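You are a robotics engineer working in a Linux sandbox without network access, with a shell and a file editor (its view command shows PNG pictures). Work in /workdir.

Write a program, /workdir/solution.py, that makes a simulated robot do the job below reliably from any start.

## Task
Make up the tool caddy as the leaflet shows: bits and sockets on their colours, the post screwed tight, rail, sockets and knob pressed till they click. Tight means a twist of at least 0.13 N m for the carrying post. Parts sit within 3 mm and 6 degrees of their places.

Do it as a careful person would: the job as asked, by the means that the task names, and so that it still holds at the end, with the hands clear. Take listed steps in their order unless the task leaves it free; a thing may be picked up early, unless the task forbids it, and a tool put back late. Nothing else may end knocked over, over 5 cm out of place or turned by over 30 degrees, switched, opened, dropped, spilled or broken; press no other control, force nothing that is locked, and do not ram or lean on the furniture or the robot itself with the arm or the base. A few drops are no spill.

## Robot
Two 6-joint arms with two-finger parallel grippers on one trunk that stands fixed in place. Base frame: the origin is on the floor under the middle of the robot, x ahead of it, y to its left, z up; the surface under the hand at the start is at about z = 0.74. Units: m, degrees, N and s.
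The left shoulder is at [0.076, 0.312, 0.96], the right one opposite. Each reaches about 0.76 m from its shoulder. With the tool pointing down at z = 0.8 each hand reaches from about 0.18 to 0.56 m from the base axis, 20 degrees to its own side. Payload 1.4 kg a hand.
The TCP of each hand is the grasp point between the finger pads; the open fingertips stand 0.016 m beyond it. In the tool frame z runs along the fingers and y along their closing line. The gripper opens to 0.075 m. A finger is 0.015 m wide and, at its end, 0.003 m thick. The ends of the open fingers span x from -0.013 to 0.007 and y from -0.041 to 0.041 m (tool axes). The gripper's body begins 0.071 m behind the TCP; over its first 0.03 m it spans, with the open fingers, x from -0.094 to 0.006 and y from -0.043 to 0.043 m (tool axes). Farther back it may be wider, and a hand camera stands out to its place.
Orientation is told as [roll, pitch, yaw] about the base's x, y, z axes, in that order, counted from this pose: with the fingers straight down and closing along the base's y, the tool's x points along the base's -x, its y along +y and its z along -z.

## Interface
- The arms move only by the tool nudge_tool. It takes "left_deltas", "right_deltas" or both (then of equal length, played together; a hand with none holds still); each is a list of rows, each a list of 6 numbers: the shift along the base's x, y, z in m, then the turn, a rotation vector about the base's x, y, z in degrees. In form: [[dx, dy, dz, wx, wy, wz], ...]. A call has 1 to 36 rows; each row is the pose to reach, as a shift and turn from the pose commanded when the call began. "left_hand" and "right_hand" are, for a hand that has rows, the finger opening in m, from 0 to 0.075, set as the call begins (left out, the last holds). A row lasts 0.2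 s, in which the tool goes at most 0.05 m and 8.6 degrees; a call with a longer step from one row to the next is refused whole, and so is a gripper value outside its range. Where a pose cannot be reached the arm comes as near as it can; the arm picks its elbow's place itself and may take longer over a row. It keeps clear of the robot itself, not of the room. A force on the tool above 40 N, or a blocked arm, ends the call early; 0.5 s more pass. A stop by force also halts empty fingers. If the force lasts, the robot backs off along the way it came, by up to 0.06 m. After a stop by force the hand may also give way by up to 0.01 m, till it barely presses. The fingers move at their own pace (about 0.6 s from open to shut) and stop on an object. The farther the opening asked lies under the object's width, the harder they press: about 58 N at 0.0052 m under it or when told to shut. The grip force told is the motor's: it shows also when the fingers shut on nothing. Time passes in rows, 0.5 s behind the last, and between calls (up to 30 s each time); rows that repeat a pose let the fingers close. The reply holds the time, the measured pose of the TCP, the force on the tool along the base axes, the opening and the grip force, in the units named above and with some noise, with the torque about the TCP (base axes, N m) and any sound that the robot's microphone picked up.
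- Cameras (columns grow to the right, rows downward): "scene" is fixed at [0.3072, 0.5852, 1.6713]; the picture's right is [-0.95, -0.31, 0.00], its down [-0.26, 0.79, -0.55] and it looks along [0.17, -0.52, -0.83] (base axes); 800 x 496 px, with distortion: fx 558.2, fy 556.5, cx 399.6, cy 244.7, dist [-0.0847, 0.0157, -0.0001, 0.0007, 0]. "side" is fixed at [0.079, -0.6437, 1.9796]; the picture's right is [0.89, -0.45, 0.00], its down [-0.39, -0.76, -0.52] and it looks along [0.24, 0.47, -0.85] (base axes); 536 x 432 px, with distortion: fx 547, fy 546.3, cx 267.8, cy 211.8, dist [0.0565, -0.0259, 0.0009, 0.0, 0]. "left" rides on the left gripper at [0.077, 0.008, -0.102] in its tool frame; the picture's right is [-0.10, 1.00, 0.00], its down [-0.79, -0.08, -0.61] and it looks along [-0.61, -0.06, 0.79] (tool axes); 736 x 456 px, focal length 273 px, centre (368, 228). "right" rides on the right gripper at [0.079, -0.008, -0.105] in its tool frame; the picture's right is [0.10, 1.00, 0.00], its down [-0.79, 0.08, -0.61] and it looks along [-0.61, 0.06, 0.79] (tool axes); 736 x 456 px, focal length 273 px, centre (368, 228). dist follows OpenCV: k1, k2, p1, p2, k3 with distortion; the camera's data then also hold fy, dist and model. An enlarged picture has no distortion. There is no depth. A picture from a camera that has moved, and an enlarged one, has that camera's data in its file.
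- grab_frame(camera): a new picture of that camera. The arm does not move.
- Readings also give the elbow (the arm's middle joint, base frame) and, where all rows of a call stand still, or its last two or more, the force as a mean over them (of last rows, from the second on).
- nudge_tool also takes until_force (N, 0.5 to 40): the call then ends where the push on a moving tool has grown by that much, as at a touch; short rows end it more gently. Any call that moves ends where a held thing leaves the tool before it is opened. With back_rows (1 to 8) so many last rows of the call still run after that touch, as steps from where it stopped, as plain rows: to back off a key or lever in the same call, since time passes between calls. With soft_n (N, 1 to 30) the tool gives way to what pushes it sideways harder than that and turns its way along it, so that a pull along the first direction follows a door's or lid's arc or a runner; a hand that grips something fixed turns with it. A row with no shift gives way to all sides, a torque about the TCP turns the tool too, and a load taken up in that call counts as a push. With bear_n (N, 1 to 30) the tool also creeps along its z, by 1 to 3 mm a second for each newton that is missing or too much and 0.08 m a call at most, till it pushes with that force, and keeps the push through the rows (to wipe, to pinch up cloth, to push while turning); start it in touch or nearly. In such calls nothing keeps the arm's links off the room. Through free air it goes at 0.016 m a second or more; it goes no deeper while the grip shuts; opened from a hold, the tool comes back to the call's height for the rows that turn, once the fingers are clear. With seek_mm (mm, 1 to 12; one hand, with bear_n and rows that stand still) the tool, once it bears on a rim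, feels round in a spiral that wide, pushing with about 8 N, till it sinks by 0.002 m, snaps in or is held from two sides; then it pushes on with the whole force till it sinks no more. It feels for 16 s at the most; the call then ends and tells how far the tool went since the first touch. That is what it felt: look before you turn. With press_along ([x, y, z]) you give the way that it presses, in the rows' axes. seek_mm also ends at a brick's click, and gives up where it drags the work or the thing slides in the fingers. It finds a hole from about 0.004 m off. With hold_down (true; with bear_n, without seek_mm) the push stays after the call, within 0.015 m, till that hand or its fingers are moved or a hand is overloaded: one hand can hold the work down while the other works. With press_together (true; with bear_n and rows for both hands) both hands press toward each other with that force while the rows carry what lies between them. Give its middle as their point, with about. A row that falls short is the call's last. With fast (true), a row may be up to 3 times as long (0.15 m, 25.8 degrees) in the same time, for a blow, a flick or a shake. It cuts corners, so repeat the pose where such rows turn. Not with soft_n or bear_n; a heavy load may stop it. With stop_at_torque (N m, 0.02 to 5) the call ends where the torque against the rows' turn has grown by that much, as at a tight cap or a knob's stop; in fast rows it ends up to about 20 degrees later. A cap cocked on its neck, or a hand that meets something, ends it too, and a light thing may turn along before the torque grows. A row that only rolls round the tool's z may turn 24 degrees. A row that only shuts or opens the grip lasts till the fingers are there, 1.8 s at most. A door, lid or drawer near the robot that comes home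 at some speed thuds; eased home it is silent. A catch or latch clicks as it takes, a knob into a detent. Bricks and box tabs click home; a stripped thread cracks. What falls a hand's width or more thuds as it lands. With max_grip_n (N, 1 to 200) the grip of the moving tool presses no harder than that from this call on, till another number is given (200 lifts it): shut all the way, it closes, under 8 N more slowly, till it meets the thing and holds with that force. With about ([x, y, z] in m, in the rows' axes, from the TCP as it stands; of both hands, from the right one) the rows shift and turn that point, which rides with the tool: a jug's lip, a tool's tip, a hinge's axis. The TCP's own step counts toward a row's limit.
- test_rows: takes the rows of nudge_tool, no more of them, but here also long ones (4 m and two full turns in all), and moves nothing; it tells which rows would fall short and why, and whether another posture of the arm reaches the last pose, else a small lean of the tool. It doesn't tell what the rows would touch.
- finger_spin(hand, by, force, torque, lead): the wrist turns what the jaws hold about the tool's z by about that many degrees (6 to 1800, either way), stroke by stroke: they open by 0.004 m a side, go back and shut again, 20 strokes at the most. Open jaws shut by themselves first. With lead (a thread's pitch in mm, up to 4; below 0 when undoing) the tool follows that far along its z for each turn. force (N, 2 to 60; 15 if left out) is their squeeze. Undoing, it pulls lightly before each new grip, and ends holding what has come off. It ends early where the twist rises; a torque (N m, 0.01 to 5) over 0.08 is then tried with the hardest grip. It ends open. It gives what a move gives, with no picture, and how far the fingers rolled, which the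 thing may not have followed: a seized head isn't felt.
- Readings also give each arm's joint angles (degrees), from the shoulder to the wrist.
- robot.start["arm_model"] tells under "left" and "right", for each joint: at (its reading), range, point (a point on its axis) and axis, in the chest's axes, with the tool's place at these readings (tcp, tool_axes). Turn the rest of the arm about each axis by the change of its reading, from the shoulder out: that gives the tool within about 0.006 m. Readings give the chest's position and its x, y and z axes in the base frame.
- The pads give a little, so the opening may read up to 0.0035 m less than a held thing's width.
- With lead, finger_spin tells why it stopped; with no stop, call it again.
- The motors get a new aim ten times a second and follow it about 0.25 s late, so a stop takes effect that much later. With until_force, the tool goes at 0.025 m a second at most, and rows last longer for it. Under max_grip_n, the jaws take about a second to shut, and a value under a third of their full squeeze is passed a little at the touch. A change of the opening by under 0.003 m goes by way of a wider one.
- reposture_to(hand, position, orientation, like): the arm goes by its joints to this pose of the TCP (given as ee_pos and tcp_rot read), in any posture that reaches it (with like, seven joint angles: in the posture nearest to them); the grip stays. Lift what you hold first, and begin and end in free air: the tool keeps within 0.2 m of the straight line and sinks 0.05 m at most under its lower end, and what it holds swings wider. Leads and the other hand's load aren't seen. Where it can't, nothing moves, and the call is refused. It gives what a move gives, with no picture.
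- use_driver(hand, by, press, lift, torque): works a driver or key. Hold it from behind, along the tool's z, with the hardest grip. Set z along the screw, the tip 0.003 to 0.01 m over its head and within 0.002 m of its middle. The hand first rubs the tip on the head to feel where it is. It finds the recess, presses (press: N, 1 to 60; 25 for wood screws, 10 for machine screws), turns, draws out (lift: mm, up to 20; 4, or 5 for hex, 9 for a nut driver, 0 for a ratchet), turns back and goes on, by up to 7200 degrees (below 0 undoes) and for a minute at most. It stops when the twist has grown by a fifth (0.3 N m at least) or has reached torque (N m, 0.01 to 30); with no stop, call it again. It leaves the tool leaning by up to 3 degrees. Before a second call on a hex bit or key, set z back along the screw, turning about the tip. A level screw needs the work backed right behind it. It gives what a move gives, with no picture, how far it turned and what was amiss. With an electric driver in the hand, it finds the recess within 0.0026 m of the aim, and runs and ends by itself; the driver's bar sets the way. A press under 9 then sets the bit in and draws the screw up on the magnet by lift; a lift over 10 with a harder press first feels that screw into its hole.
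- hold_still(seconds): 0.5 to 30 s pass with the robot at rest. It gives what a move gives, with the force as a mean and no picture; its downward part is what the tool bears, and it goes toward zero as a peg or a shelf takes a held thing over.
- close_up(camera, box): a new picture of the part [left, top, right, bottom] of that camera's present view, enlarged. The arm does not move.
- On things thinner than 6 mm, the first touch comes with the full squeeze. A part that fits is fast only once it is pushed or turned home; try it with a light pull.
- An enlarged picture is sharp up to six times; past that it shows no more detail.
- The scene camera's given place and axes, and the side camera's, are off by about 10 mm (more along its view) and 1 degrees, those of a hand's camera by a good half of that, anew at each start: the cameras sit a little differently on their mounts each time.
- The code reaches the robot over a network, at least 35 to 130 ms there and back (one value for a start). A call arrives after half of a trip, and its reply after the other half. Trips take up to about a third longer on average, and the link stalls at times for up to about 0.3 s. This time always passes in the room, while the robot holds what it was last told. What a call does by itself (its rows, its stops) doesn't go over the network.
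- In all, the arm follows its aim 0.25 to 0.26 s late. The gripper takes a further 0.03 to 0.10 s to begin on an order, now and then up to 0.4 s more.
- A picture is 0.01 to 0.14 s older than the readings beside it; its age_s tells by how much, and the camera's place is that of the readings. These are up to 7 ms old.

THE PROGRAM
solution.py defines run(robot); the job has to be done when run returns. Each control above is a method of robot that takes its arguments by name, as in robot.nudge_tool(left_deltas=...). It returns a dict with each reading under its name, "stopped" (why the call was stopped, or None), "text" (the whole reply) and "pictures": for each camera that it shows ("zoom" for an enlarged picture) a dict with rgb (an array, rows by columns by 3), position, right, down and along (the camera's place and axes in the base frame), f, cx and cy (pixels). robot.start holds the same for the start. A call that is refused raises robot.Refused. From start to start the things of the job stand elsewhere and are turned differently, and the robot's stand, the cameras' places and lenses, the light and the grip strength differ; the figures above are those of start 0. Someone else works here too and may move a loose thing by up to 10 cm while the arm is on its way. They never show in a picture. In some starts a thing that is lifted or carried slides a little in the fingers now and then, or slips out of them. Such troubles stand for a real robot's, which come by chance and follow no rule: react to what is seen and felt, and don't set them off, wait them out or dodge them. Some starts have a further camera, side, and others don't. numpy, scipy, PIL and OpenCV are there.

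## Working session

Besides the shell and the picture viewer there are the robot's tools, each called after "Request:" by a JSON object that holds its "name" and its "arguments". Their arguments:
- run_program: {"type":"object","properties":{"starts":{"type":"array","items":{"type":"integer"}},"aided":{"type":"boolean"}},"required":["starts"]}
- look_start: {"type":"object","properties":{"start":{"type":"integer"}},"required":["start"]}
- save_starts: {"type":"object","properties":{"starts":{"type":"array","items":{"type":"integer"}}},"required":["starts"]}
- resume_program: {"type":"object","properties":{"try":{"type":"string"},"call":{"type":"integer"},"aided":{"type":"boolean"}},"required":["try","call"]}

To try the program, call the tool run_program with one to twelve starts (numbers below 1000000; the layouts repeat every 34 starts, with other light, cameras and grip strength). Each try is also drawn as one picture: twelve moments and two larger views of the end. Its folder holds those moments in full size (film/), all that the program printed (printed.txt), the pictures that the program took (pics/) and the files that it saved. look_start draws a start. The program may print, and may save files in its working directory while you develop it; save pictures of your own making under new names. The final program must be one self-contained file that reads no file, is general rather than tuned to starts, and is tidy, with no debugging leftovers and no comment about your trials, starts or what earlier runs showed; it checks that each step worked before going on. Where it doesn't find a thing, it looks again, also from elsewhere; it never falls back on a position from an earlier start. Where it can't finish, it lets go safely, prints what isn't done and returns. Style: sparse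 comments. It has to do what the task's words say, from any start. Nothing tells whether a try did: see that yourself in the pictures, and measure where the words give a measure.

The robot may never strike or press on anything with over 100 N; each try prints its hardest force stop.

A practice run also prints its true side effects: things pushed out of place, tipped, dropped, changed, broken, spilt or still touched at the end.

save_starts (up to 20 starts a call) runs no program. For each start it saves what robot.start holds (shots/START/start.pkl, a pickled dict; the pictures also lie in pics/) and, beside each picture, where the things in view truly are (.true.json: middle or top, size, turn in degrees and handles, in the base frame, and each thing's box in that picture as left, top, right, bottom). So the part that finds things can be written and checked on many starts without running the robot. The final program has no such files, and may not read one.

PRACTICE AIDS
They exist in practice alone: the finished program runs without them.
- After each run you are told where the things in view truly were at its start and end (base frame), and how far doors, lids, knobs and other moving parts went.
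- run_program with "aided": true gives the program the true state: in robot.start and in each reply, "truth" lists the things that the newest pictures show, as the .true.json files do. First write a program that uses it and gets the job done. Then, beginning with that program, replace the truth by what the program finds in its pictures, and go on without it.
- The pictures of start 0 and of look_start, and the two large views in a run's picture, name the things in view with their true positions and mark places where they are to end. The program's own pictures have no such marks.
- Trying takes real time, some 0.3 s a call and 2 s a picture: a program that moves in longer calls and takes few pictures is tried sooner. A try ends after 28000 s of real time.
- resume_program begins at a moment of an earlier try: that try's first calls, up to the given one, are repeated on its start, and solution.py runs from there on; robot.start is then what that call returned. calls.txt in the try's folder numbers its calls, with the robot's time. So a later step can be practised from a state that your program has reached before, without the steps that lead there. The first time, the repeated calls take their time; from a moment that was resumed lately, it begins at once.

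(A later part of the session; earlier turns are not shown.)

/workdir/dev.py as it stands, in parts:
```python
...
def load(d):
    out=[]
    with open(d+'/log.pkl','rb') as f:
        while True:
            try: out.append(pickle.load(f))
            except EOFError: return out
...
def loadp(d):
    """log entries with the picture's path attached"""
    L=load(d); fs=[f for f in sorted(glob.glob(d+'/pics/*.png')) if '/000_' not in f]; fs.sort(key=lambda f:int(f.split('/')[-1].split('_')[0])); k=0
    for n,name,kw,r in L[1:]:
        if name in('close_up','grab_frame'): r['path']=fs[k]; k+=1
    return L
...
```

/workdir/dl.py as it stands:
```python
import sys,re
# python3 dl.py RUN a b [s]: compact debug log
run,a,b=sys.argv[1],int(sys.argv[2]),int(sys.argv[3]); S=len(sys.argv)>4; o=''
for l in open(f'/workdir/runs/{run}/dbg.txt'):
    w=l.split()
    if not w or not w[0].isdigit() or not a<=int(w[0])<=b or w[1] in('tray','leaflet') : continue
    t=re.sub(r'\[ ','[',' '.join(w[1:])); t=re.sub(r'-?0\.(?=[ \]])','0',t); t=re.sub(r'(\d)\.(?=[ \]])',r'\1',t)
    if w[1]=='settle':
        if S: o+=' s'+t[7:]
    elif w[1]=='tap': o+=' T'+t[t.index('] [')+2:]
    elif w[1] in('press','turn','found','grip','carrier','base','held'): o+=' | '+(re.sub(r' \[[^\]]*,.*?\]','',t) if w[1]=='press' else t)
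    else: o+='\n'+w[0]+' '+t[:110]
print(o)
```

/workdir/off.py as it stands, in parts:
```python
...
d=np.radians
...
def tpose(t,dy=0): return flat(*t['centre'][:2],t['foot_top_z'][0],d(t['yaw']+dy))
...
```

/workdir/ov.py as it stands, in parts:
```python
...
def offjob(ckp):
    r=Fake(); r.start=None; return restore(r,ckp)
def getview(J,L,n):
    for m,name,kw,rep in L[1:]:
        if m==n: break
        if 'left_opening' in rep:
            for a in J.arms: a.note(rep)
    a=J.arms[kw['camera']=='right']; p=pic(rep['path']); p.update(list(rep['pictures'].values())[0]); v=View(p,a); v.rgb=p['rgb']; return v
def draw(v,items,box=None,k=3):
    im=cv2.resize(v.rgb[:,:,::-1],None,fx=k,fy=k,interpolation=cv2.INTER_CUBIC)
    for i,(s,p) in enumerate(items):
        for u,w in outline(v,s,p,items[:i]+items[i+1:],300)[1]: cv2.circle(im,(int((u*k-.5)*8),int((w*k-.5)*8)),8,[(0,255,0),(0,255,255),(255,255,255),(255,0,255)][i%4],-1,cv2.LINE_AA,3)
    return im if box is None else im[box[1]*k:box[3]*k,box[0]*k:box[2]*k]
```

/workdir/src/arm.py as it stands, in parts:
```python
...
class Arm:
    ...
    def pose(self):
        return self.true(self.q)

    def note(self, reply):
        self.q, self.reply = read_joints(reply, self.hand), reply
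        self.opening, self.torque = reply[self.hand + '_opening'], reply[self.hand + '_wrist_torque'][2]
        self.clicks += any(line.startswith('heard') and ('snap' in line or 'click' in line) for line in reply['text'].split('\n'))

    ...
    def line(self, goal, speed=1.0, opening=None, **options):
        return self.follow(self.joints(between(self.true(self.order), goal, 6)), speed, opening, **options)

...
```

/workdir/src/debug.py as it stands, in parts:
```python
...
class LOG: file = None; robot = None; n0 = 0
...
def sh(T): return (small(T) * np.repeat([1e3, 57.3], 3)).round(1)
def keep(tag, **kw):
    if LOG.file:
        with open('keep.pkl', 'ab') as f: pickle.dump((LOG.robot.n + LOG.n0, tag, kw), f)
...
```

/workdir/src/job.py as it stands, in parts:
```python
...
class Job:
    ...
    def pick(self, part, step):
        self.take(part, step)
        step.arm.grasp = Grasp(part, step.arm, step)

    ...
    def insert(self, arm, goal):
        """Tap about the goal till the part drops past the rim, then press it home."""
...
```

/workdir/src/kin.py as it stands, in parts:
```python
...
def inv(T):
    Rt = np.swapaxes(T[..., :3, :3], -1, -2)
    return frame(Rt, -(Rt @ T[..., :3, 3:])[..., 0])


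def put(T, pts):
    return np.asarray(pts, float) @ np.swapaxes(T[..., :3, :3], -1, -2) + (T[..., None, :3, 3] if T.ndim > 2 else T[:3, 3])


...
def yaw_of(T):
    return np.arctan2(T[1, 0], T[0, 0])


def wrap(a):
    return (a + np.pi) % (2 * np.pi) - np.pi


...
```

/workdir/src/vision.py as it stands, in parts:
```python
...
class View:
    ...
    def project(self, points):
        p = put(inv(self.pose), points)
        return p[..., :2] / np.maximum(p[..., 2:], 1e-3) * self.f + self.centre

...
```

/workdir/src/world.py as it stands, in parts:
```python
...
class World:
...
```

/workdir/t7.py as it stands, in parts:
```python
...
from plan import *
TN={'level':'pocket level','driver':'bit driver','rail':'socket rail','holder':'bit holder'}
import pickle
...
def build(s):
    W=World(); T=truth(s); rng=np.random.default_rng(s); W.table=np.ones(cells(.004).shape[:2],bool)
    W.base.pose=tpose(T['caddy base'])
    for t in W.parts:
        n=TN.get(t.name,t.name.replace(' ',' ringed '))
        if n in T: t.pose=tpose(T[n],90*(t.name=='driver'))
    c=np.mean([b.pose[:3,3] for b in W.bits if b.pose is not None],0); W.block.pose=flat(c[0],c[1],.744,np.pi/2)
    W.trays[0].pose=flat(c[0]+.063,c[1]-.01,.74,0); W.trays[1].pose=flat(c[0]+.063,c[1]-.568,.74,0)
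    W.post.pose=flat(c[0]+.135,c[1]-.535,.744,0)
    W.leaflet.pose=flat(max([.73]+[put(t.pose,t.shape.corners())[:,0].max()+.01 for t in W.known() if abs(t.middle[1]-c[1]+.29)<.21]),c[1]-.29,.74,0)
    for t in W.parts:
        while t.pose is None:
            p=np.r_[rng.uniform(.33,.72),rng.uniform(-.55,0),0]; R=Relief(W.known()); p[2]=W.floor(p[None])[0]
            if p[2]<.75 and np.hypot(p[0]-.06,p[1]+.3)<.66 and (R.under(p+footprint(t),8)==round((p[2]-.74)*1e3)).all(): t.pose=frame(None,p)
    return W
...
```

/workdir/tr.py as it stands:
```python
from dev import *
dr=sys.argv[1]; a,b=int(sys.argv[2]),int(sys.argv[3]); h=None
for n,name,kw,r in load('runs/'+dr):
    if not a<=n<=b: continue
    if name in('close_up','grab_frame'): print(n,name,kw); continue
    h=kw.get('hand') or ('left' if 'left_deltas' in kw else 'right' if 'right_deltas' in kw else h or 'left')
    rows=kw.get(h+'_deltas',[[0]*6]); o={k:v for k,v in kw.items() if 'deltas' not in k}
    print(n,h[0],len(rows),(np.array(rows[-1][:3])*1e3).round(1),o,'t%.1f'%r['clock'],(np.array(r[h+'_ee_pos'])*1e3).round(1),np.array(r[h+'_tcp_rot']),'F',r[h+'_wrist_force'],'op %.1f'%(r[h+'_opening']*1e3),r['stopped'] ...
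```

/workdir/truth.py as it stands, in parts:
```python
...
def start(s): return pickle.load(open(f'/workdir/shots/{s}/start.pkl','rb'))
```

View /workdir/start0/pics/000_scene.png

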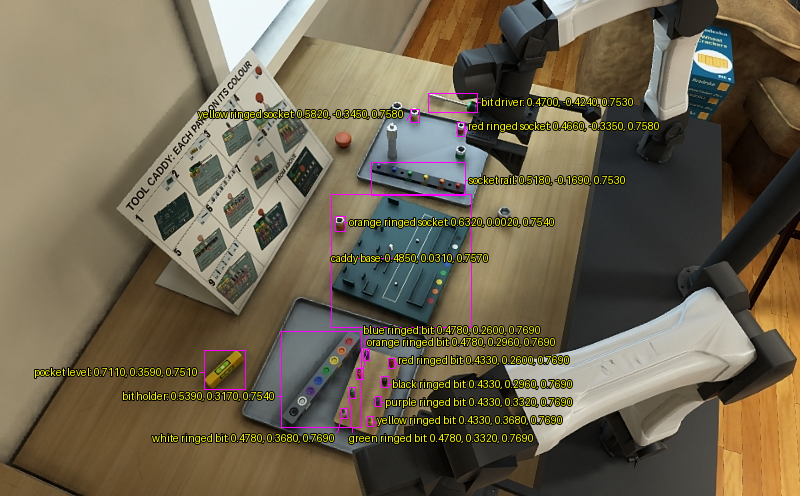

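```bash
cd /workdir && ls runs | tail -12; cat dev.py off.py ov.py ck.py; ls runs/022_start3 | head -30; python3 dl.py 022_start3 0 400 | head -c 5000
```

```text
015_start0
016_start0
017_start0
018_start0
019_start0
020_start0
020_start1
021_start0
022_start0
022_start1
022_start2
022_start3
import sys, pickle, time, numpy as np, cv2
sys.path.insert(0,'/workdir/src')
from kin import *
np.set_printoptions(precision=4,suppress=True,linewidth=170)
class Rec:
    """wraps the robot; logs every call to log.pkl"""
    def __init__(s,robot):
        s._r=robot; s.start=robot.start; s.Refused=robot.Refused; s.n=0; s._f=open('log.pkl','wb'); s._put('start',{},robot.start)
    def _put(s,name,kw,r):
        d={k:v for k,v in r.items() if k!='pictures'}
        d['pictures']={c:{k:v for k,v in p.items() if k!='rgb'} for c,p in r.get('pictures',{}).items()}
        pickle.dump((s.n,name,kw,d),s._f); s._f.flush()
    def __getattr__(s,name):
        def call(**kw):
            r=getattr(s._r,name)(**kw); s.n+=1; s._put(name,kw,r); return r
        return call
def load(d):
    out=[]
    with open(d+'/log.pkl','rb') as f:
        while True:
            try: out.append(pickle.load(f))
            except EOFError: return out
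def cam(p): return frame(np.array([p['right'],p['down'],p['along']]).T,p['position'])
def last(k=1):
    import glob; return sorted(glob.glob('/workdir/runs/*'))[-k]
import json, glob
def pic(path):
    p=json.load(open(path[:-4]+'.json')); p['rgb']=cv2.imread(path)[:,:,::-1].copy(); return p
def proj(p,C,P):
    Q=put(inv(C),P); return Q[...,:2]/Q[...,2:]*p['f']+[p['cx'],p['cy']]
def ortho(p,C,T,x0,x1,y0,y1,res,z=0,grid=None):
    xs=np.arange(x0,x1,res); ys=np.arange(y1,y0,-res); X,Y=np.meshgrid(xs,ys)
    uv=proj(p,C,put(T,np.stack([X,Y,X*0+z],-1))).astype(np.float32)
    im=cv2.remap(p['rgb'],uv[...,0]-.5,uv[...,1]-.5,cv2.INTER_CUBIC)[:,:,::-1].copy()
    if grid: im=gridded(im,x0,x1,y0,y1,res,grid)
    return im
def gridded(im,x0,x1,y0,y1,res,grid):
    o=im.copy()
    for x in np.arange(np.ceil(x0/grid)*grid,x1,grid):
        c=int(round((x-x0)/res)); cv2.line(o,(c,0),(c,im.shape[0]),(255,255,255),1); cv2.putText(im,'%d'%round(x*1000),(c+2,12),0,0.4,(0,255,255),1)
    for y in np.arange(np.ceil(y0/grid)*grid,y1,grid):
        c=int(round((y1-y)/res)); cv2.line(o,(0,c),(im.shape[1],c),(255,255,255),1); cv2.putText(im,'%d'%round(y*1000),(2,c-2),0,0.4,(0,255,255),1)
    return cv2.addWeighted(im,0.82,o,0.18,0)

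def loadp(d):
    """log entries with the picture's path attached"""
    L=load(d); fs=[f for f in sorted(glob.glob(d+'/pics/*.png')) if '/000_' not in f]; fs.sort(key=lambda f:int(f.split('/')[-1].split('_')[0])); k=0
    for n,name,kw,r in L[1:]:
        if name in('close_up','grab_frame'): r['path']=fs[k]; k+=1
    return L
def plane_view(p,O,ex,ey,x0,x1,y0,y1,res,grid=0.01):
    ex=np.array(ex,float);ey=np.array(ey,float)
    return ortho(p,p['C'],frame(np.array([ex,ey,np.cross(ex,ey)]).T,O),x0,x1,y0,y1,res,0,grid)
def side_view(p,O,x0,x1,y0,y1,res,grid=0.01):
    d=p['C'][:3,3]-O; ex=np.array([-d[1],d[0],0])/np.hypot(d[0],d[1]); return plane_view(p,O,ex,[0,0,1],x0,x1,y0,y1,res,grid)
def tri(obs):
    A=0;b=0
    for p,u,v in obs:
        d=p['C'][:3,:3]@[(u-p['cx'])/p['f'],(v-p['cy'])/p['f'],1]; d/=np.linalg.norm(d); M=np.eye(3)-np.outer(d,d); A=A+M; b=b+M@p['C'][:3,3]
    X=np.linalg.solve(A,b); return X,[ (proj(p,p['C'],X)-[u,v]).round(1) for p,u,v in obs]
def overlay(view,shape,pose,others=(),im=None,col=(0,255,0)):
    import vision
    im=view.rgb[:,:,::-1].copy() if im is None else im
    for u,v in vision.outline(view,shape,pose,others,500)[1]: cv2.circle(im,(int((u-.5)*8),int((v-.5)*8)),4,col,-1,cv2.LINE_AA,3)
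    return im
def crop(view,im,shape,pose,size=(480,300),pad=1.25):
    uv=view.project(put(pose,shape.corners())); lo=np.maximum(uv.min(0),0);hi=np.minimum(uv.max(0),view.size); c=(lo+hi)/2; s=max(((hi-lo)/size).max()*pad,.3)
    return cv2.warpAffine(im,np.array([[1/s,0,size[0]/2-c[0]/s],[0,1/s,size[1]/2-c[1]/s]]),size,flags=cv2.INTER_CUBIC)
def desc(T): return '%.4f %.4f %.4f | %.1f %.1f %.1f'%(*T[:3,3],*Rot.from_matrix(T[:3,:3]).as_euler('xyz',degrees=True))
from dev import *
from vision import *
from parts import *
from arm import *
from calib import *
from truth import truth
import time
d=np.radians
class Fake: pass
def getrun(dr,upto=10**9):
    L=loadp(dr); r=Fake(); r.start=L[0][3]; A={h:Arm(r,h) for h in ARM_Y}; V=[]
    for a in A.values(): a.errors=SAG.copy()
    for n,name,kw,rep in L[1:]:
        if n>upto: break
        if 'path' in rep and kw['camera'] in A:
            a=A[kw['camera']]; p=pic(rep['path']); p.update(list(rep['pictures'].values())[0]); v=View(p,a); v.rgb=v.image; v.n=n; V.append(v)
        elif 'left_opening' in rep:
            for a in A.values(): a.note(rep)
    return A,V
def tpose(t,dy=0): return flat(*t['centre'][:2],t['foot_top_z'][0],d(t['yaw']+dy))
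def getcal(s):
    A,V=getrun(f'runs/010_start{s}'); E,B=pickle.load(open('/workdir/cal10.pkl','rb'))[s]
    for h,a in A.items(): a.errors=E[h]
    for v in V: v.place()
    return A,V,B
def mosa(V,z,x0=.15,x1=1.0,y0=-.75,y1=.7,res=.002):
    X,Y=np.meshgrid(np.arange(x1,x0,-res),np.arange(y1,y0,-res),indexing='ij'); P=np.stack([X,Y,X*0+z],-1); acc=0;W=0
    for v in V:
        uv=v.project(P); dd=np.linalg.norm(P-v.eye,axis=-1); w=v.sees(uv)*((v.eye[2]-z)/dd**2)**6
        acc=acc+w[...,None]*v.sample(uv); W=W+w
    return (acc/(W[...,None]+1e-9)).astype(np.uint8)[:,:,::-1].copy()
from off import *
from ck import *
def offjob(ckp):
    r=Fake(); r.start=None; return restore(r,ckp)
def getview(J,L,n):
    for m,name,kw,rep in L[1:]:
        if m==n: break
        if 'left_opening' in rep:
            for a in J.arms: a.note(rep)
    a=J.arms[kw['camera']=='right']; p=pic(rep['path']); p.update(list(rep['pictures'].values())[0]); v=View(p,a); v.rgb=p['rgb']; return v
def draw(v,items,box=None,k=3):
    im=cv2.resize(v.rgb[:,:,::-1],None,fx=k,fy=k,interpolation=cv2.INTER_CUBIC)
    for i,(s,p) in enumerate(items):
        for u,w in outline(v,s,p,items[:i]+items[i+1:],300)[1]: cv2.circle(im,(int((u*k-.5)*8),int((w*k-.5)*8)),8,[(0,255,0),(0,255,255),(255,255,255),(255,0,255)][i%4],-1,cv2.LINE_AA,3)
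    return im if box is None else im[box[1]*k:box[3]*k,box[0]*k:box[2]*k]
from dev import *
from job import *
def save(J,tag=''):
    n=J.robot.n+getattr(J,'n0',0)
    S=dict(n=n,table=J.world.table,things=[(t.pose,t.fitted,t.seat) for t in J.world.things],out=J.arms.index(J.out) if J.out else None,
           arms=[{k:v for k,v in a.__dict__.items() if k not in('robot','reply')} for a in J.arms],extra=getattr(J,'extra',None))
    pickle.dump(S,open(f'ck_{n}.pkl','wb')); print('== ck',n,tag,'t=%.0f'%max(a.reply['clock'] for a in J.arms))
def restore(robot,path,cls=None):
    S=pickle.load(open(path,'rb')); cls=cls or Job; st=robot.start
    robot.start=pickle.load(open('/workdir/shots/0/start.pkl','rb')); J=cls(robot); robot.start=st
    J.n0=S['n']; J.world.table=S['table']; J.extra=S['extra']
    for t,(p,f,s) in zip(J.world.things,S['things']): t.pose,t.fitted=p,f
    for a,x in zip(J.arms,S['arms']): a.__dict__.update(x)
    J.out=None if S['out'] is None else J.arms[S['out']]
    return J
def sh(T): return (small(T)*np.repeat([1e3,57.3],3)).round(1)
def snd(r): return [l for l in r['text'].split('\n') if not l.startswith(('clock','left','right','chest','stops so'))]
calls.txt
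ck_53.pkl
ck_71.pkl
dbg.txt
film
film.png
keep.pkl
log.pkl
pics
printed.txt
solution.py

53 sightings [10, 9]
53 sightings [10, 9]
53 sightings [10, 9]
53 block 0.66
53 bits [0.29 0.46 0.41 0.34 0.44 0.38 0.48 0.29] [0.11 0.16 0.11 0.14 0.11 0.13 0.09 0.27] | found holder 0.42 [0.001 -0.003 1 0.611 0.203 0.745] | found rail 0.60 [-0.001 -0.001 1 0.696 -0.135 0.741] | found driver 0.45 [0.005 -0.003 1 0.388 -0.481 0.744] | found level 0.79 [0.008 -0.028 1 0.529 0.38 0.74 ] | found knob 0.54 [0.001 0.001 1 0.638 -0.523 0.744] | found red socket 0.70 [0 -0.001 1 0.564 -0.248 0.744] | found orange socket 0.66 [0 0.001 1 0.511 -0.517 0.743] | found yellow socket 0.57 [0 -0.001 1 0.337 -0.215 0.74 ] | found green socket 0.69 [-0.001 0 1 0.507 -0.177 0.74 ] | found blue socket 0.86 [-0.002 0 1 0.55 -0.352 0.743] | found purple socket 0.74 [0 -0.001 1 0.408 -0.259 0.74 ] | found post 0.68 [-0.002 0.001 1 0.634 -0.316 0.744]
53 == survey t=71 cpu=27
53 drag [-0.04 0 ] []
53 take base right -0.9 staging tilt 0 [0.498 -0.04 0.74 ] | base 0.86 258 [0.2 -0.4 0.3 -0.4 -0.1 -0.1] | grip 4.1 of 3.0 [0.5 0.6 0.9 -0.1 0.1 0.4] | base 0.85 275 [-1.3 2.1 0.3 -0.4 -0.1 -0.4]
71 == base t=111 cpu=29
71 take level left -3.8 final tilt 35 [0.529 0.38 0.74 ]
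74 sight 0.87 [-1.4 -0.9 -1.5 0.3 0.2 -1.5] | grip 15.0 of 16.0 [-0.4 -0.8 1.4 0 -0.1 0 ] | held 0.98 108 [2.3 0 -0.3 -0.6 -0.9 0.3] | base 0.94 343 [0.2 1.1 0.9 0 -0.1 0.2] T[2 0.4 7.3] T[1.1 0.5 7 ] T[-0.3 0.7 6.5] T[-0.1 0.2 6.6] T[-0.6 -1.4 6.5] T[0.9 -1.2 6.5] T[-0.9 -0.5 6.7]
99 TROUBLE level it does not go in | held 0.98 105 [0.1 0.1 0 0 0 0.1] | base 0.94 345 [-0.5 -0.1 0.7 0.1 -0.1 0 ] T[1.4 -1.5 6.4] T[-0.2 -2.6 5.9] T[-1.2 2.1 5.9] T[-2.3 0.1 6.2] T[1.2 0.9 6.6] T[-0.4 2.4 6 ] T[2.2 2 6.1]
112 TROUBLE level it does not go in | held 0.97 108 [-0.1 0 -0.1 0 0.1 -0.1] | base 0.94 349 [0.2 0.5 0.6 0.1 -0.1 0 ] T[1.9 -1.8 6.1] T[0 -2.1 6.9] T[-1.3 -1.3 6.1] T[-1.4 -0.3 6.4] T[0.7 1.3 6.4] T[-1.3 1.8 6.7] T[1.3 -0.4 6.6]
125 TROUBLE level it does not go in | held 0.97 112 [0.1 0.1 0 0 0 0.1] | base 0.94 347 [-0.2 -0.3 0.8 0.1 -0.1 0 ] T[1.3 -1.5 6.3] T[-0.7 -2.7 6.2] T[-2.4 -1.1 5.8] T[2.5 -2 6.2] T[-1.9 -1.6 5.9] T[-2.6 1.2 6.1] T[-1.3 3.4 6.1]
138 TROUBLE level it does not go in | held 0.96 121 [0.7 -0.3 -0.3 -0.2 0.2 -0.1]
144 set down [2.9 -1.9 -1 ]
147 take level left -3.9 final tilt 35 [0.533 0.378 0.738]
149 sight 0.87 [-1.6 -0.6 -0.6 -0.4 -0.3 -0.8] | grip 15.0 of 16.0 [-0.3 0.3 0.1 0 0 0 ] | held 0.98 107 [0.7 0.1 0.4 -0.3 -0.7 0.4] | base 0.94 344 [0.2 -0.5 0.5 0 -0.1 0 ] T[1.3 -1.2 6.8] T[0.6 -0.7 7.1] T[-1.1 -0.7 7.3] T[0.7 0.3 6.8] T[-0.2 2 7.1] T[-0.5 1.5 6.5] T[-0.1 0 7.2]
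172 TROUBLE level it does not go in | held 0.98 110 [0.2 0 -0.1 0 0.1 -0.1] | base 0.94 348 [0.5 1 0.7 0.1 -0.1 -0.1] T[0.7 -1.9 6.1] T[0.4 -0.7 6.5] T[-1.4 -0.4 6.9] T[0.8 0.1 6.8] T[0.7 0.4 6.4] T[0.1 0.2 6.5] T[-1.6 1.6 6.3]
187 TROUBLE level it does not go in | held 0.98 109 [0 0.1 0 0 0.1 0 ] | base 0.93 346 [0.1 0 0.7 0 -0.1 0 ] T[1.9 -0.9 6.2] T[3 -0.8 6.5] T[2 1.2 6.2] T[0.1 -0.9 6.6] T[0.3 0.1 5.9] T[-1.2 -3 6.4] T[-3 -1.5 6.4]
201 TROUBLE level it does not go in | held 0.97 109 [0 0.1 0 0 0 0.1] | base 0.94 349 [-1 -1.2 0.7 0.1 -0.1 0.1] T[1.4 -1.2 6.5] T[-0.4 -0.1 5.9] T[-1.4 0.3 6.9] T[-0.3 2.3 6.9] T[0.8 2.4 6.8] T[-2.4 1.2 6.2] T[-0.4 -1.9 6.6]
216 TROUBLE level it does not go in | held 0.96 110 [0.8 -0.3 -0.3 -0.3 0.2 -0.2]
222 set down [2.1 -2 -0.9]
225 take level left -3.9 final tilt 35 [0.534 0.377 0.737]
227 sight 0.87 [-2.3 0.8 -0.1 -0.2 -0.3 -0.5] | grip 14.9 of 16.0 [0.6 -0.3 0.7 0 -0.2 0 ] | held 0.98 128 [0.7 0.1 0.4 -0.1 -0.2 0.2] | base 0.94 343 [0.1 0.7 0.8 0.1 -0.1 0 ] T[1.7 -1.2 6.8] T[1.8 -0.9 6.7] T[0.2 0 6.5] T[-0.9 0.7 6.5] T[-0.2 -0.3 6.8] T[0.3 0.2 6.6] T[-0.2 -0.5 7 ]
251 TROUBLE level it does not go in | held 0.97 126 [0.3 0 -0.1 0 -0.1 -0.1] | base 0.94 348 [0.6 0.5 0.8 0.1 -0.1 -0.1] T[0 -1 6.1] T[1.7 -0.5 7 ] T[-1 0.7 6.4] T[0.7 0.6 6.9] T[-2 -0.4 6.2] T[-0.2 1.7 6.1] T[0.4 -1.4 6.5]
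266 TROUBLE level it does not go in
270 still moving | held 0.98 126 [0.1 0 0 -0.1 0.1 0 ] | base 0.94 346 [0.3 -0.1 0.6 0.1 -0.1 0 ] T[-1.3 -1 7 ] T[-0.6 -0.5 7.6] T[2.7 2.2 6.3] T[1.6 2.3 6.6] T[0.6 -0.9 6.4] T[-1.2 1.6 6.9] T[0.1 -2.1 6.3]
286 TROUBLE level it does not go in | held 0.98 127 [0 0 0 0 0 0] | base 0.94 342 [-0.3 -0.5 0.6 0.1 -0.1 0.1] T[0.6 -0.2 7.4] T[1 -0.2 6.7] T[-2.1 1 6.6] T[1.1 0.7 6.5] T[-0.5 -1.4 7 ] T[-1 -2.7 6.6] T[-0.2 1 6.4]
305 TROUBLE level it does not go in | held 0.97 125 [0.6 -0.1 -0.1 -0.1 0.1 0 ]
311 set down [0.6 -0.3 -2.3]
314 take level left -3.5 final tilt 36 [0.481 0.38 0.74 ]
316 sight 0.91 [-2 -0.3 -2.3 0 0.4 -0.4] | grip 15.0 of 16.0 [-0.3 0.6 0.7 0 -0.2 0.1] | held 0.97 144 [1.6 0 0.2 -0.2 -0.3 0.1] | base 0.94 344 [-0.2 0.1 0.8 0 -0.1 0 ] T[2.5 -2.4 6.4] T[1.5 -0.9 6.3] T[0.2 -0.7 6.6] T[-1 0.7 6.7] T[-0.5 0.4 7.1] T[0 1.4 6.4] T[1 0.1 6.5]
339 TROUBLE level it does not go in | held 0.97 144 [0.1 0 -0.1 -0.1 0 0 ] | base 0.94 344 [0.5 0.6 0.7 0 -0.1 -0.1] T[1.4 -1.2 6.2] T[0.1 -1.5 6.8] T[-0.7 -1.3 6.5] T[1.7 0 
```

```bash
cd /workdir && cat > ck.py <<'E'
from dev import *
import job as jobmod
from job import *
def restore(robot,path,cls=None):
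    S=pickle.load(open(path,'rb')); cls=cls or Job; st=robot.start
    robot.start=pickle.load(open('/workdir/shots/0/start.pkl','rb')); J=cls(robot); robot.start=st
    LOG.n0=S['n']; J.world.table=S['table']
    for t,x in zip(J.world.things,S['things']): t.__dict__.update(x)
    for a,x in zip(J.arms,S['arms']): a.__dict__.update(x)
    J.out=None if S['out'] is None else J.arms[S['out']]
    return J
def kept(dr):
    out=[]
    with open(dr+'/keep.pkl','rb') as f:
        while True:
            try: out.append(pickle.load(f))
            except EOFError: return out
E
cat > o1.py <<'E'
from ov import *
dr='runs/'+sys.argv[1]; n=int(sys.argv[2]); L=loadp(dr); K=kept(dr)
ck=max([f for f in glob.glob(dr+'/ck_*.pkl') if int(f.split('_')[-1][:-4])<=n],key=lambda f:int(f.split('_')[-1][:-4])); J=offjob(ck)
g=[k for k in K if k[1]=='goal' and k[0]>=n][0]; h=[k for k in K if k[1]=='held' and k[0]==g[0]][0]; n=g[0]; g=g[2]; h=h[2]
v=getview(J,L,n); part=[p for p in J.world.parts if p.name==g['name']][0]
for p in J.world.things: 
    if p.name=='base': p.pose=g['base']
im=draw(v,[(J.world.base.shape,g['base']),(part.shape,v.tool@inv(h['hold']))],k=2)
print(n,g['name'],im.shape); cv2.imwrite('o.png',im); cv2.imwrite('o2.png',cv2.resize(v.rgb[:,:,::-1],None,fx=2,fy=2,interpolation=cv2.INTER_CUBIC))
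E
python3 o1.py 022_start3 80
```

```text
84 level (912, 1472, 3)
```

View /workdir/o.png

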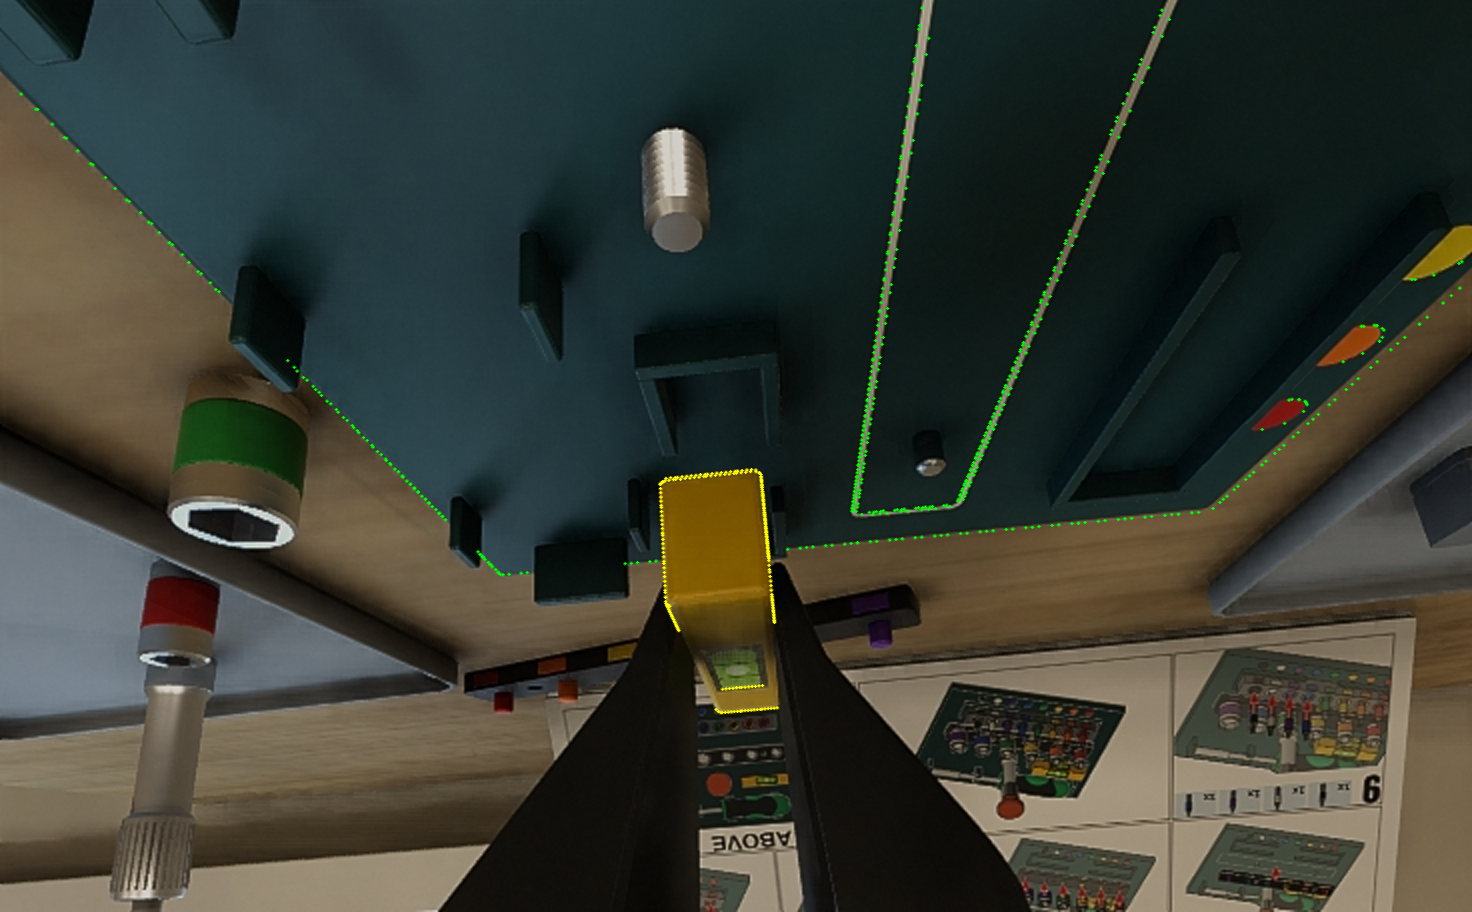

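```bash
cd /workdir && cat >> ov.py <<'E'
def wire(v,im,shape,pose,k,col=(0,255,255),pick=None):
    front=shape.planes[:,:3]@put(inv(pose),v.eye)+shape.planes[:,3]>0
    for e,f,o,s in zip(shape.ends,shape.faces,shape.owner,shape.sharp):
        a,b=front[f]
        if (pick is None or pick(o)) and (a!=b or (a and b and s)):
            P=put(pose,e)
            if put(inv(v.pose),P)[:,2].min()<.02: continue
            uv=((v.project(P)*k-.5)*8).astype(int); cv2.line(im,tuple(uv[0].tolist()),tuple(uv[1].tolist()),col,1,cv2.LINE_AA,3)
    return im
def bright(v,k,g=1.0): return np.clip(cv2.resize(v.rgb[:,:,::-1],None,fx=k,fy=k,interpolation=cv2.INTER_CUBIC)*g,0,255).astype(np.uint8)
E
cat >> o1.py <<'E'
B=J.world.base.shape; im=bright(v,6,3.0); im2=wire(v,im.copy(),B,g['base'],6,pick=lambda o:B.trust[o]==0)
x0,y0,x1,y1=[int(a) for a in sys.argv[3:7]]
cv2.imwrite('o.png',np.hstack([im[y0*6:y1*6,x0*6:x1*6],im2[y0*6:y1*6,x0*6:x1*6]]))
E
python3 o1.py 022_start3 80 295 140 415 310
```

```text
84 level (912, 1472, 3)
```

View /workdir/o.png

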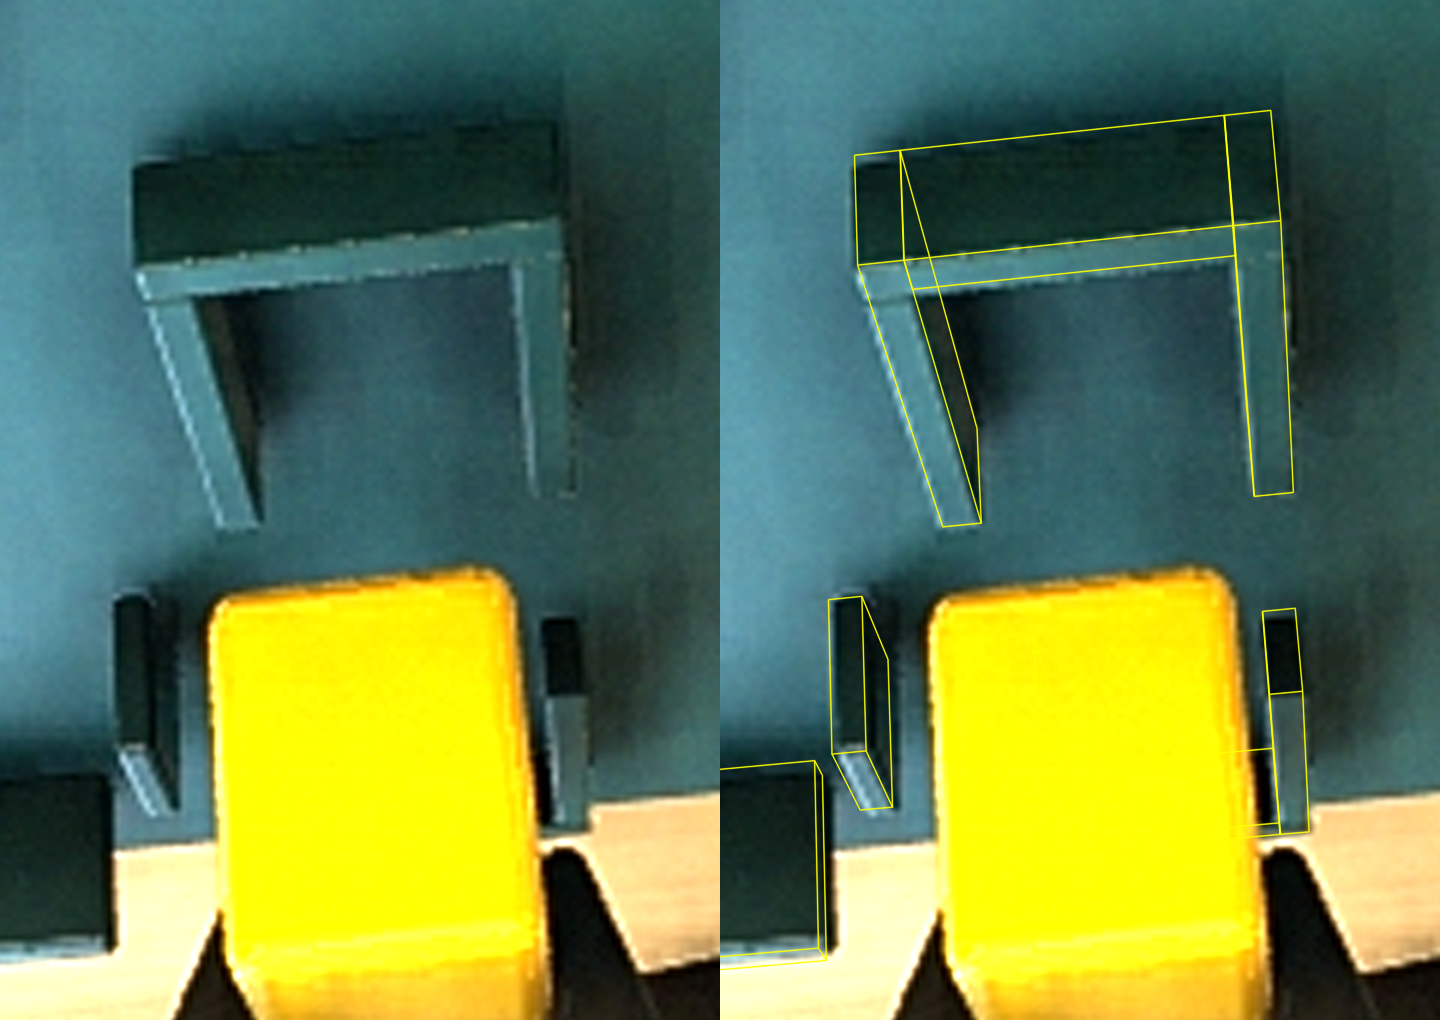

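```bash
cd /workdir && cat > o2.py <<'E'
from ov import *
dr='runs/'+sys.argv[1]; a0,b0=int(sys.argv[2]),int(sys.argv[3]); L={n:(name,kw,r) for n,name,kw,r in load(dr)}; K=kept(dr)
J=offjob(sorted(glob.glob(dr+'/ck_*.pkl'))[0])
for n,tag,k in K:
    if not a0<=n<=b0: continue
    if tag=='held': hold=k['hold']
    if tag=='goal': g=k; arm=J.arms[k['hand']=='right']; print(n,k['name'],k['hand'],'lean %.0f'%np.degrees(np.arccos(-k['goal'][2,2])))
    if tag in('tap','press'):
        arm.note(L[n][2]); print('  ',tag,sh(inv(g['goal']@inv(hold))@arm.pose@inv(hold)),k.get('force',''))
E
python3 o2.py 022_start3 80 125; python3 o2.py 022_start0 80 190 | head -40
```

```text
84 level left lean 35
   tap [ 2.   0.5  7.3 -0.2 -0.2  0.1] 
   tap [ 1.2  0.5  7.1 -0.3 -0.3  0.2] 
   tap [-0.3  0.7  6.6 -0.  -0.3  0.1] 
   tap [-0.1  0.2  6.7 -0.1 -0.2  0.2] 
   tap [-0.5 -1.5  6.5 -0.1  0.   0.1] 
   tap [ 1.1 -1.1  6.6 -0.2 -0.2  0.2] 
   tap [-0.7 -0.8  6.9 -0.4 -0.4  0. ] 
103 level left lean 35
   tap [ 1.7 -1.5  6.5 -0.3 -0.5  0.1] 
   tap [ 0.4 -2.9  6.2 -0.5 -0.9 -0.3] 
   tap [-1.2  1.8  6.1 -0.3 -0.4 -0.1] 
   tap [-2.1 -0.3  6.4 -0.2 -0.5 -0.2] 
   tap [ 1.4  0.8  6.9 -0.4 -0.7 -0.1] 
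   tap [-0.4  2.2  6.2 -0.2 -0.4 -0.2] 
   tap [ 2.3  1.9  6.4 -0.6 -0.7 -0.2] 
116 level left lean 35
   tap [ 2.3 -1.9  6.4 -0.5 -0.6 -0.1] 
   tap [ 0.6 -2.4  7.3 -0.6 -0.8 -0. ] 
   tap [-0.9 -1.6  6.3 -0.3 -0.7  0.1] 
   tap [-0.9 -0.7  6.8 -0.6 -1.   0. ] 
   tap [ 0.9  1.1  6.7 -0.7 -0.9  0.2] 
   tap [-1.1  1.4  7.1 -0.7 -1.   0.1] 
   tap [ 1.6 -0.6  6.9 -0.5 -0.8 -0. ] 
103 level left lean 9
   tap [ 0.9  0.7  7.7  0.2 -0.2 -0.2] 
   tap [-0.5  0.7  7.   0.3 -0.2 -0.2] 
   tap [-1.2 -2.1  8.9 -0.2  0.2  0. ] 
   tap [ 0.4  1.2  8.9  0.3 -0.  -0.2] 
   tap [-0.8 -1.9  8.9  0.1  0.3 -0.2] 
   tap [ 1.   0.4  7.4  0.3  0.1 -0.3] 
   tap [-0.4  0.3  7.   0.4  0.  -0.2] 
119 level left lean 10
   tap [-0.1  0.2  7.4  0.2 -0.1  0.1] 
   tap [-1.  -3.   9.2 -0.1  0.3  0.4] 
   tap [0.7 0.2 7.9 0.  0.2 0.1] 
   tap [ 0.6 -0.6  7.5  0.3  0.1  0.1] 
   tap [-0.7 -0.   7.3  0.4  0.2  0. ] 
   tap [-1.9  0.8  7.7  0.2  0.2  0.1] 
   tap [ 0.2 -0.5  3.   0.4  0.1  0.2] 
   press [-0.4 -0.9  2.2  0.3  0.4  0.2] 3
   press [-0.6 -1.1  1.7  0.4  0.5  0.3] 6
170 driver left lean 8
   tap [-0.3 -2.9  4.  -0.2  0.1 -0.1] 
   press [-0.3 -2.1  0.4 -0.1  0.2 -0. ] 3
```

```bash
cd /workdir && cat > o3.py <<'E'
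from ov import *
TN={'level':'pocket level','driver':'bit driver','rail':'socket rail','holder':'bit holder'}
for dr in sys.argv[1:]:
  dr='runs/'+dr; L={n:(name,kw,r) for n,name,kw,r in load(dr)}; K=kept(dr); W=World(); P={p.name:p for p in W.parts}
  for n,tag,k in K:
    if tag=='held': hold=k['hold']
    if tag=='goal':
        T={t['name']:t for t in L[n][2]['truth']}; nm=TN.get(k['name'],k['name'].replace(' ',' ringed '))
        if n<90 and '-v' in sys.argv: print(T.get(nm),T['caddy base'])
        if nm not in T or 'caddy base' not in T: print(n,nm,'no truth',list(T)[:3]); continue
        B=tpose(T['caddy base']); p=P[k['name']]
        t=put(inv(B),np.array(T[nm]['centre'])); e=put(inv(k['base'])@k['tool']@inv(hold),p.shape.middle)
        print(dr[-1],n,k['name'],k['hand'],'lean %.0f'%np.degrees(np.arccos(-k['goal'][2,2])),'est-true',((e-t)*1e3).round(1),'base',sh(inv(B)@k['base']), 'yaw %.1f'%np.degrees(wrap(2*(yaw_of(inv(k['base'])@k['tool']@inv(hold))-d(T[nm]['yaw'])+yaw_of(B)))/2))
E
python3 - <<'E'
import sys; sys.path.insert(0,'/workdir')
from dev import *
L={n:(name,kw,r) for n,name,kw,r in load('/workdir/runs/022_start3')}
t=L[84][2]['truth']; print(type(t),len(t)); print(t[:3] if isinstance(t,list) else list(t.items())[:3])
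E
```

```text
<class 'list'> 16
[{'name': 'caddy base', 'centre': [0.468, -0.047, 0.757], 'size': [0.25, 0.196, 0.034], 'yaw': 175.0, 'tilt': 0, 'foot_top_z': [0.74, 0.774]}, {'name': 'bit holder', 'centre': [0.62, 0.201, 0.754], 'size': [0.19, 0.024, 0.02], 'yaw': -90.0, 'tilt': 0, 'foot_top_z': [0.744, 0.764]}, {'name': 'red ringed bit', 'centre': [0.505, 0.158, 0.769], 'size': [0.01, 0.01, 0.05], 'yaw': -90.0, 'tilt': 0, 'foot_top_z': [0.744, 0.794]}]
```

```bash
cd /workdir && cat > o3.py <<'E'
from ov import *
TN={'level':'pocket level','driver':'bit driver','rail':'socket rail','holder':'bit holder'}
for dr in sys.argv[1:]:
  dr='runs/'+dr; L={n:(name,kw,r) for n,name,kw,r in load(dr)}; K=kept(dr); W=World(); P={p.name:p for p in W.parts}; last=None
  for n,tag,k in K:
    if tag=='held': hold=k['hold']
    if tag=='goal':
        T={t['name']:t for t in L[n][2]['truth']}; nm=TN.get(k['name'],k['name'].replace(' ',' ringed '))
        if nm not in T or 'caddy base' not in T: continue
        p=P[k['name']]; Rb=k['base'][:3,:3]
        t=(np.array(T[nm]['centre'])-T['caddy base']['centre'])@Rb+[0,0,.017]; e=put(inv(k['base'])@k['tool']@inv(hold),p.shape.middle)
        ew=(put(k['tool']@inv(hold),p.shape.middle)-T[nm]['centre'])@Rb
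        print(dr[-1],n,k['name'],k['hand'],'lean %.0f'%np.degrees(np.arccos(-k['goal'][2,2])),'rel est-true',((e-t)*1e3).round(1),'abs',(ew*1e3).round(1),T[nm]['tilt'],T[nm]['size'])
E
python3 o3.py 022_start0 022_start1 022_start2 022_start3
```

```text
0 103 level left lean 9 rel est-true [-1.4  1.5  1.5] abs [1.7 4.5 1.7] 1 [0.075, 0.016, 0.022]
0 119 level left lean 10 rel est-true [-1.1  1.4  1.7] abs [0.7 5.  1.9] 2 [0.075, 0.016, 0.022]
0 170 driver left lean 8 rel est-true [-1.2  0.2  1.1] abs [0.2 3.6 2. ] 0 [0.035, 0.205, 0.027]
1 80 level left lean 46 rel est-true [-1.   0.4  0.8] abs [-3.4  9.6  2.4] 0 [0.075, 0.016, 0.022]
1 157 driver right lean 8 rel est-true [-0.5 -1.2  0.3] abs [-0.1  6.2  0.8] 3 [0.035, 0.205, 0.027]
2 141 level right lean 7 rel est-true [-0.6  0.3 -1.4] abs [3.  3.7 0.1] 1 [0.075, 0.016, 0.022]
2 165 driver right lean 15 rel est-true [-0.   0.5 -0.7] abs [2.4 3.3 0.6] 1 [0.035, 0.205, 0.027]
3 84 level left lean 35 rel est-true [-1.4  0.4 -0.1] abs [ 7.2 -0.2  0.8] 1 [0.075, 0.016, 0.022]
3 103 level left lean 35 rel est-true [-1.6  0.1 -0.1] abs [ 6.4 -0.6  0.6] 0 [0.075, 0.016, 0.022]
3 116 level left lean 35 rel est-true [-1.4  0.5 -0.8] abs [ 6.9  0.3 -0.2] 1 [0.075, 0.016, 0.022]
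3 129 level left lean 35 rel est-true [-1.7  0.1 -0.6] abs [ 6.3 -0.5  0.3] 0 [0.075, 0.016, 0.022]
3 158 level left lean 35 rel est-true [-1.6  0.5  0.1] abs [ 6.6 -0.5  0.6] 1 [0.075, 0.016, 0.022]
3 176 level left lean 35 rel est-true [-1.5  0.8 -0.8] abs [ 7.2  0.8 -0.1] 0 [0.075, 0.016, 0.022]
3 191 level left lean 35 rel est-true [-1.9  0.2 -0.5] abs [6.9 0.2 0.2] 0 [0.075, 0.016, 0.022]
3 205 level left lean 35 rel est-true [-1.6  0.4 -0. ] abs [ 6.2 -0.9  0.7] 1 [0.075, 0.016, 0.022]
3 241 level left lean 36 rel est-true [-1.3 -0.2  0. ] abs [ 6.7 -0.8  0.8] 0 [0.075, 0.016, 0.022]
3 255 level left lean 35 rel est-true [-1.8  0.2 -0.1] abs [6.7 0.  0.6] 0 [0.075, 0.016, 0.022]
3 272 level left lean 35 rel est-true [-1.4  0.8 -0.3] abs [7.4 0.6 0.4] 0 [0.075, 0.016, 0.022]
3 290 level left lean 36 rel est-true [-2.4  0.1 -0.9] abs [ 6.1 -0.6 -0.2] 0 [0.075, 0.016, 0.022]
3 325 level left lean 36 rel est-true [-1.7  0.7  0.1] abs [6.6 0.2 0.8] 0 [0.075, 0.016, 0.022]
3 343 level left lean 36 rel est-true [-2.3  0.4 -0.5] abs [6.5 0.5 0.2] 0 [0.075, 0.016, 0.022]
3 359 level left lean 36 rel est-true [-2.   0.3 -0.1] abs [ 6.7 -0.1  0.6] 1 [0.075, 0.016, 0.022]
```

```bash
cd /workdir && python3 tr.py 022_start3 84 99 | cut -c1-220; python3 - <<'E'
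import sys; sys.path.insert(0,'/workdir')
from dev import *
L={n:(name,kw,r) for n,name,kw,r in load('/workdir/runs/022_start3')}
for n in (86,90,93): print(L[n][2]['left_joint angles'],L[n][2]['left_wrist_torque'])
E
```

```text
84 close_up {'camera': 'left', 'box': [108, 0, 628, 322]}
85 l 3 [ -1.1   0.7 -14.9] {} t132.8 [514.8 -81.5 793.6] [  3.1 -35.6 -11.3] F [-0.3, -0.3, -0.6] op 15.0 
86 l 1 [-0.  -0.4  0.4] {} t133.7 [514.6 -81.3 791.2] [  3.5 -35.1 -11.4] F [-1.7, 0.8, -0.1] op 15.0 
87 l 1 [ 0.1 -0.6  2.3] {} t134.5 [513.7 -82.2 792.2] [  3.6 -35.  -11.6] F [-5.8, 5.6, 0.1] op 15.0 
88 l 1 [0.9 0.1 1.5] {} t135.4 [514.3 -83.2 792.2] [  3.1 -35.3 -11.4] F [5.2, -5.7, -1.2] op 15.0 
89 l 1 [0.4 1.  1.5] {} t136.3 [515.8 -81.4 791.5] [  3.1 -35.3 -11.2] F [0.9, -1.3, -0.8] op 15.0 
90 l 1 [-0.8 -0.5  2. ] {} t137.3 [512.7 -81.9 792.2] [  3.5 -35.  -11.7] F [-4.7, 4.6, -0.1] op 15.0 
91 l 1 [ 1.6 -0.1  1.5] {} t138.2 [515.3 -80.9 796.4] [  3.4 -35.1 -11.4] F [-1.3, 0.4, -1.0] op 15.0 
92 l 6 [ -6.3   4.7 -23.1] {} t140.0 [516.8 -81.6 791.3] [  3.1 -35.5 -11.2] F [3.2, -4.3, 3.3] op 15.0 
93 l 13 [-1.2 -0.2 -0. ] {} t143.3 [515.9 -81.6 791. ] [  3.  -35.6 -11.1] F [3.1, -3.3, 2.7] op 15.0 
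94 l 13 [-1.2 -0.5  0. ] {} t146.5 [514.4 -81.3 790.6] [  3.3 -35.5 -11.3] F [-1.3, 2.3, 2.3] op 15.0 
95 l 13 [ 0.2 -1.1  0. ] {} t149.8 [514.6 -81.8 790.7] [  3.2 -35.4 -11.2] F [-0.7, -0.5, 2.4] op 14.9 
96 l 13 [-0.1 -0.8 -0. ] {} t153.0 [514.2 -83.5 790.5] [  3.1 -35.2 -11.2] F [-1.3, 1.4, 1.8] op 14.9 
97 l 13 [ 1.2  0.2 -0. ] {} t156.2 [515.7 -83.2 790.6] [  3.  -35.5 -11.1] F [0.4, -0.3, 2.5] op 14.9 
98 l 13 [-2.4  1.2 -0. ] {} t159.5 [513.9 -82.6 790.7] [  2.8 -35.7 -11. ] F [0.4, -1.9, 3.5] op 14.9 
99 l 8 [ 5.9 -3.2 38.1] {} t161.7 [511.8 -79.2 807.5] [  3.5 -34.9 -11.4] F [1.6, -2.2, -1.7] op 14.9 
[43.9, 67.2, 0.0, 46.8, 37.0, 111.2, 28.2] [-0.02, 0.0, -0.01]
[44.0, 66.8, 0.0, 47.4, 36.9, 110.9, 28.0] [-0.1, 0.01, -0.02]
[43.8, 66.7, 0.0, 48.1, 35.6, 111.0, 28.1] [0.04, 0.1, -0.03]
```

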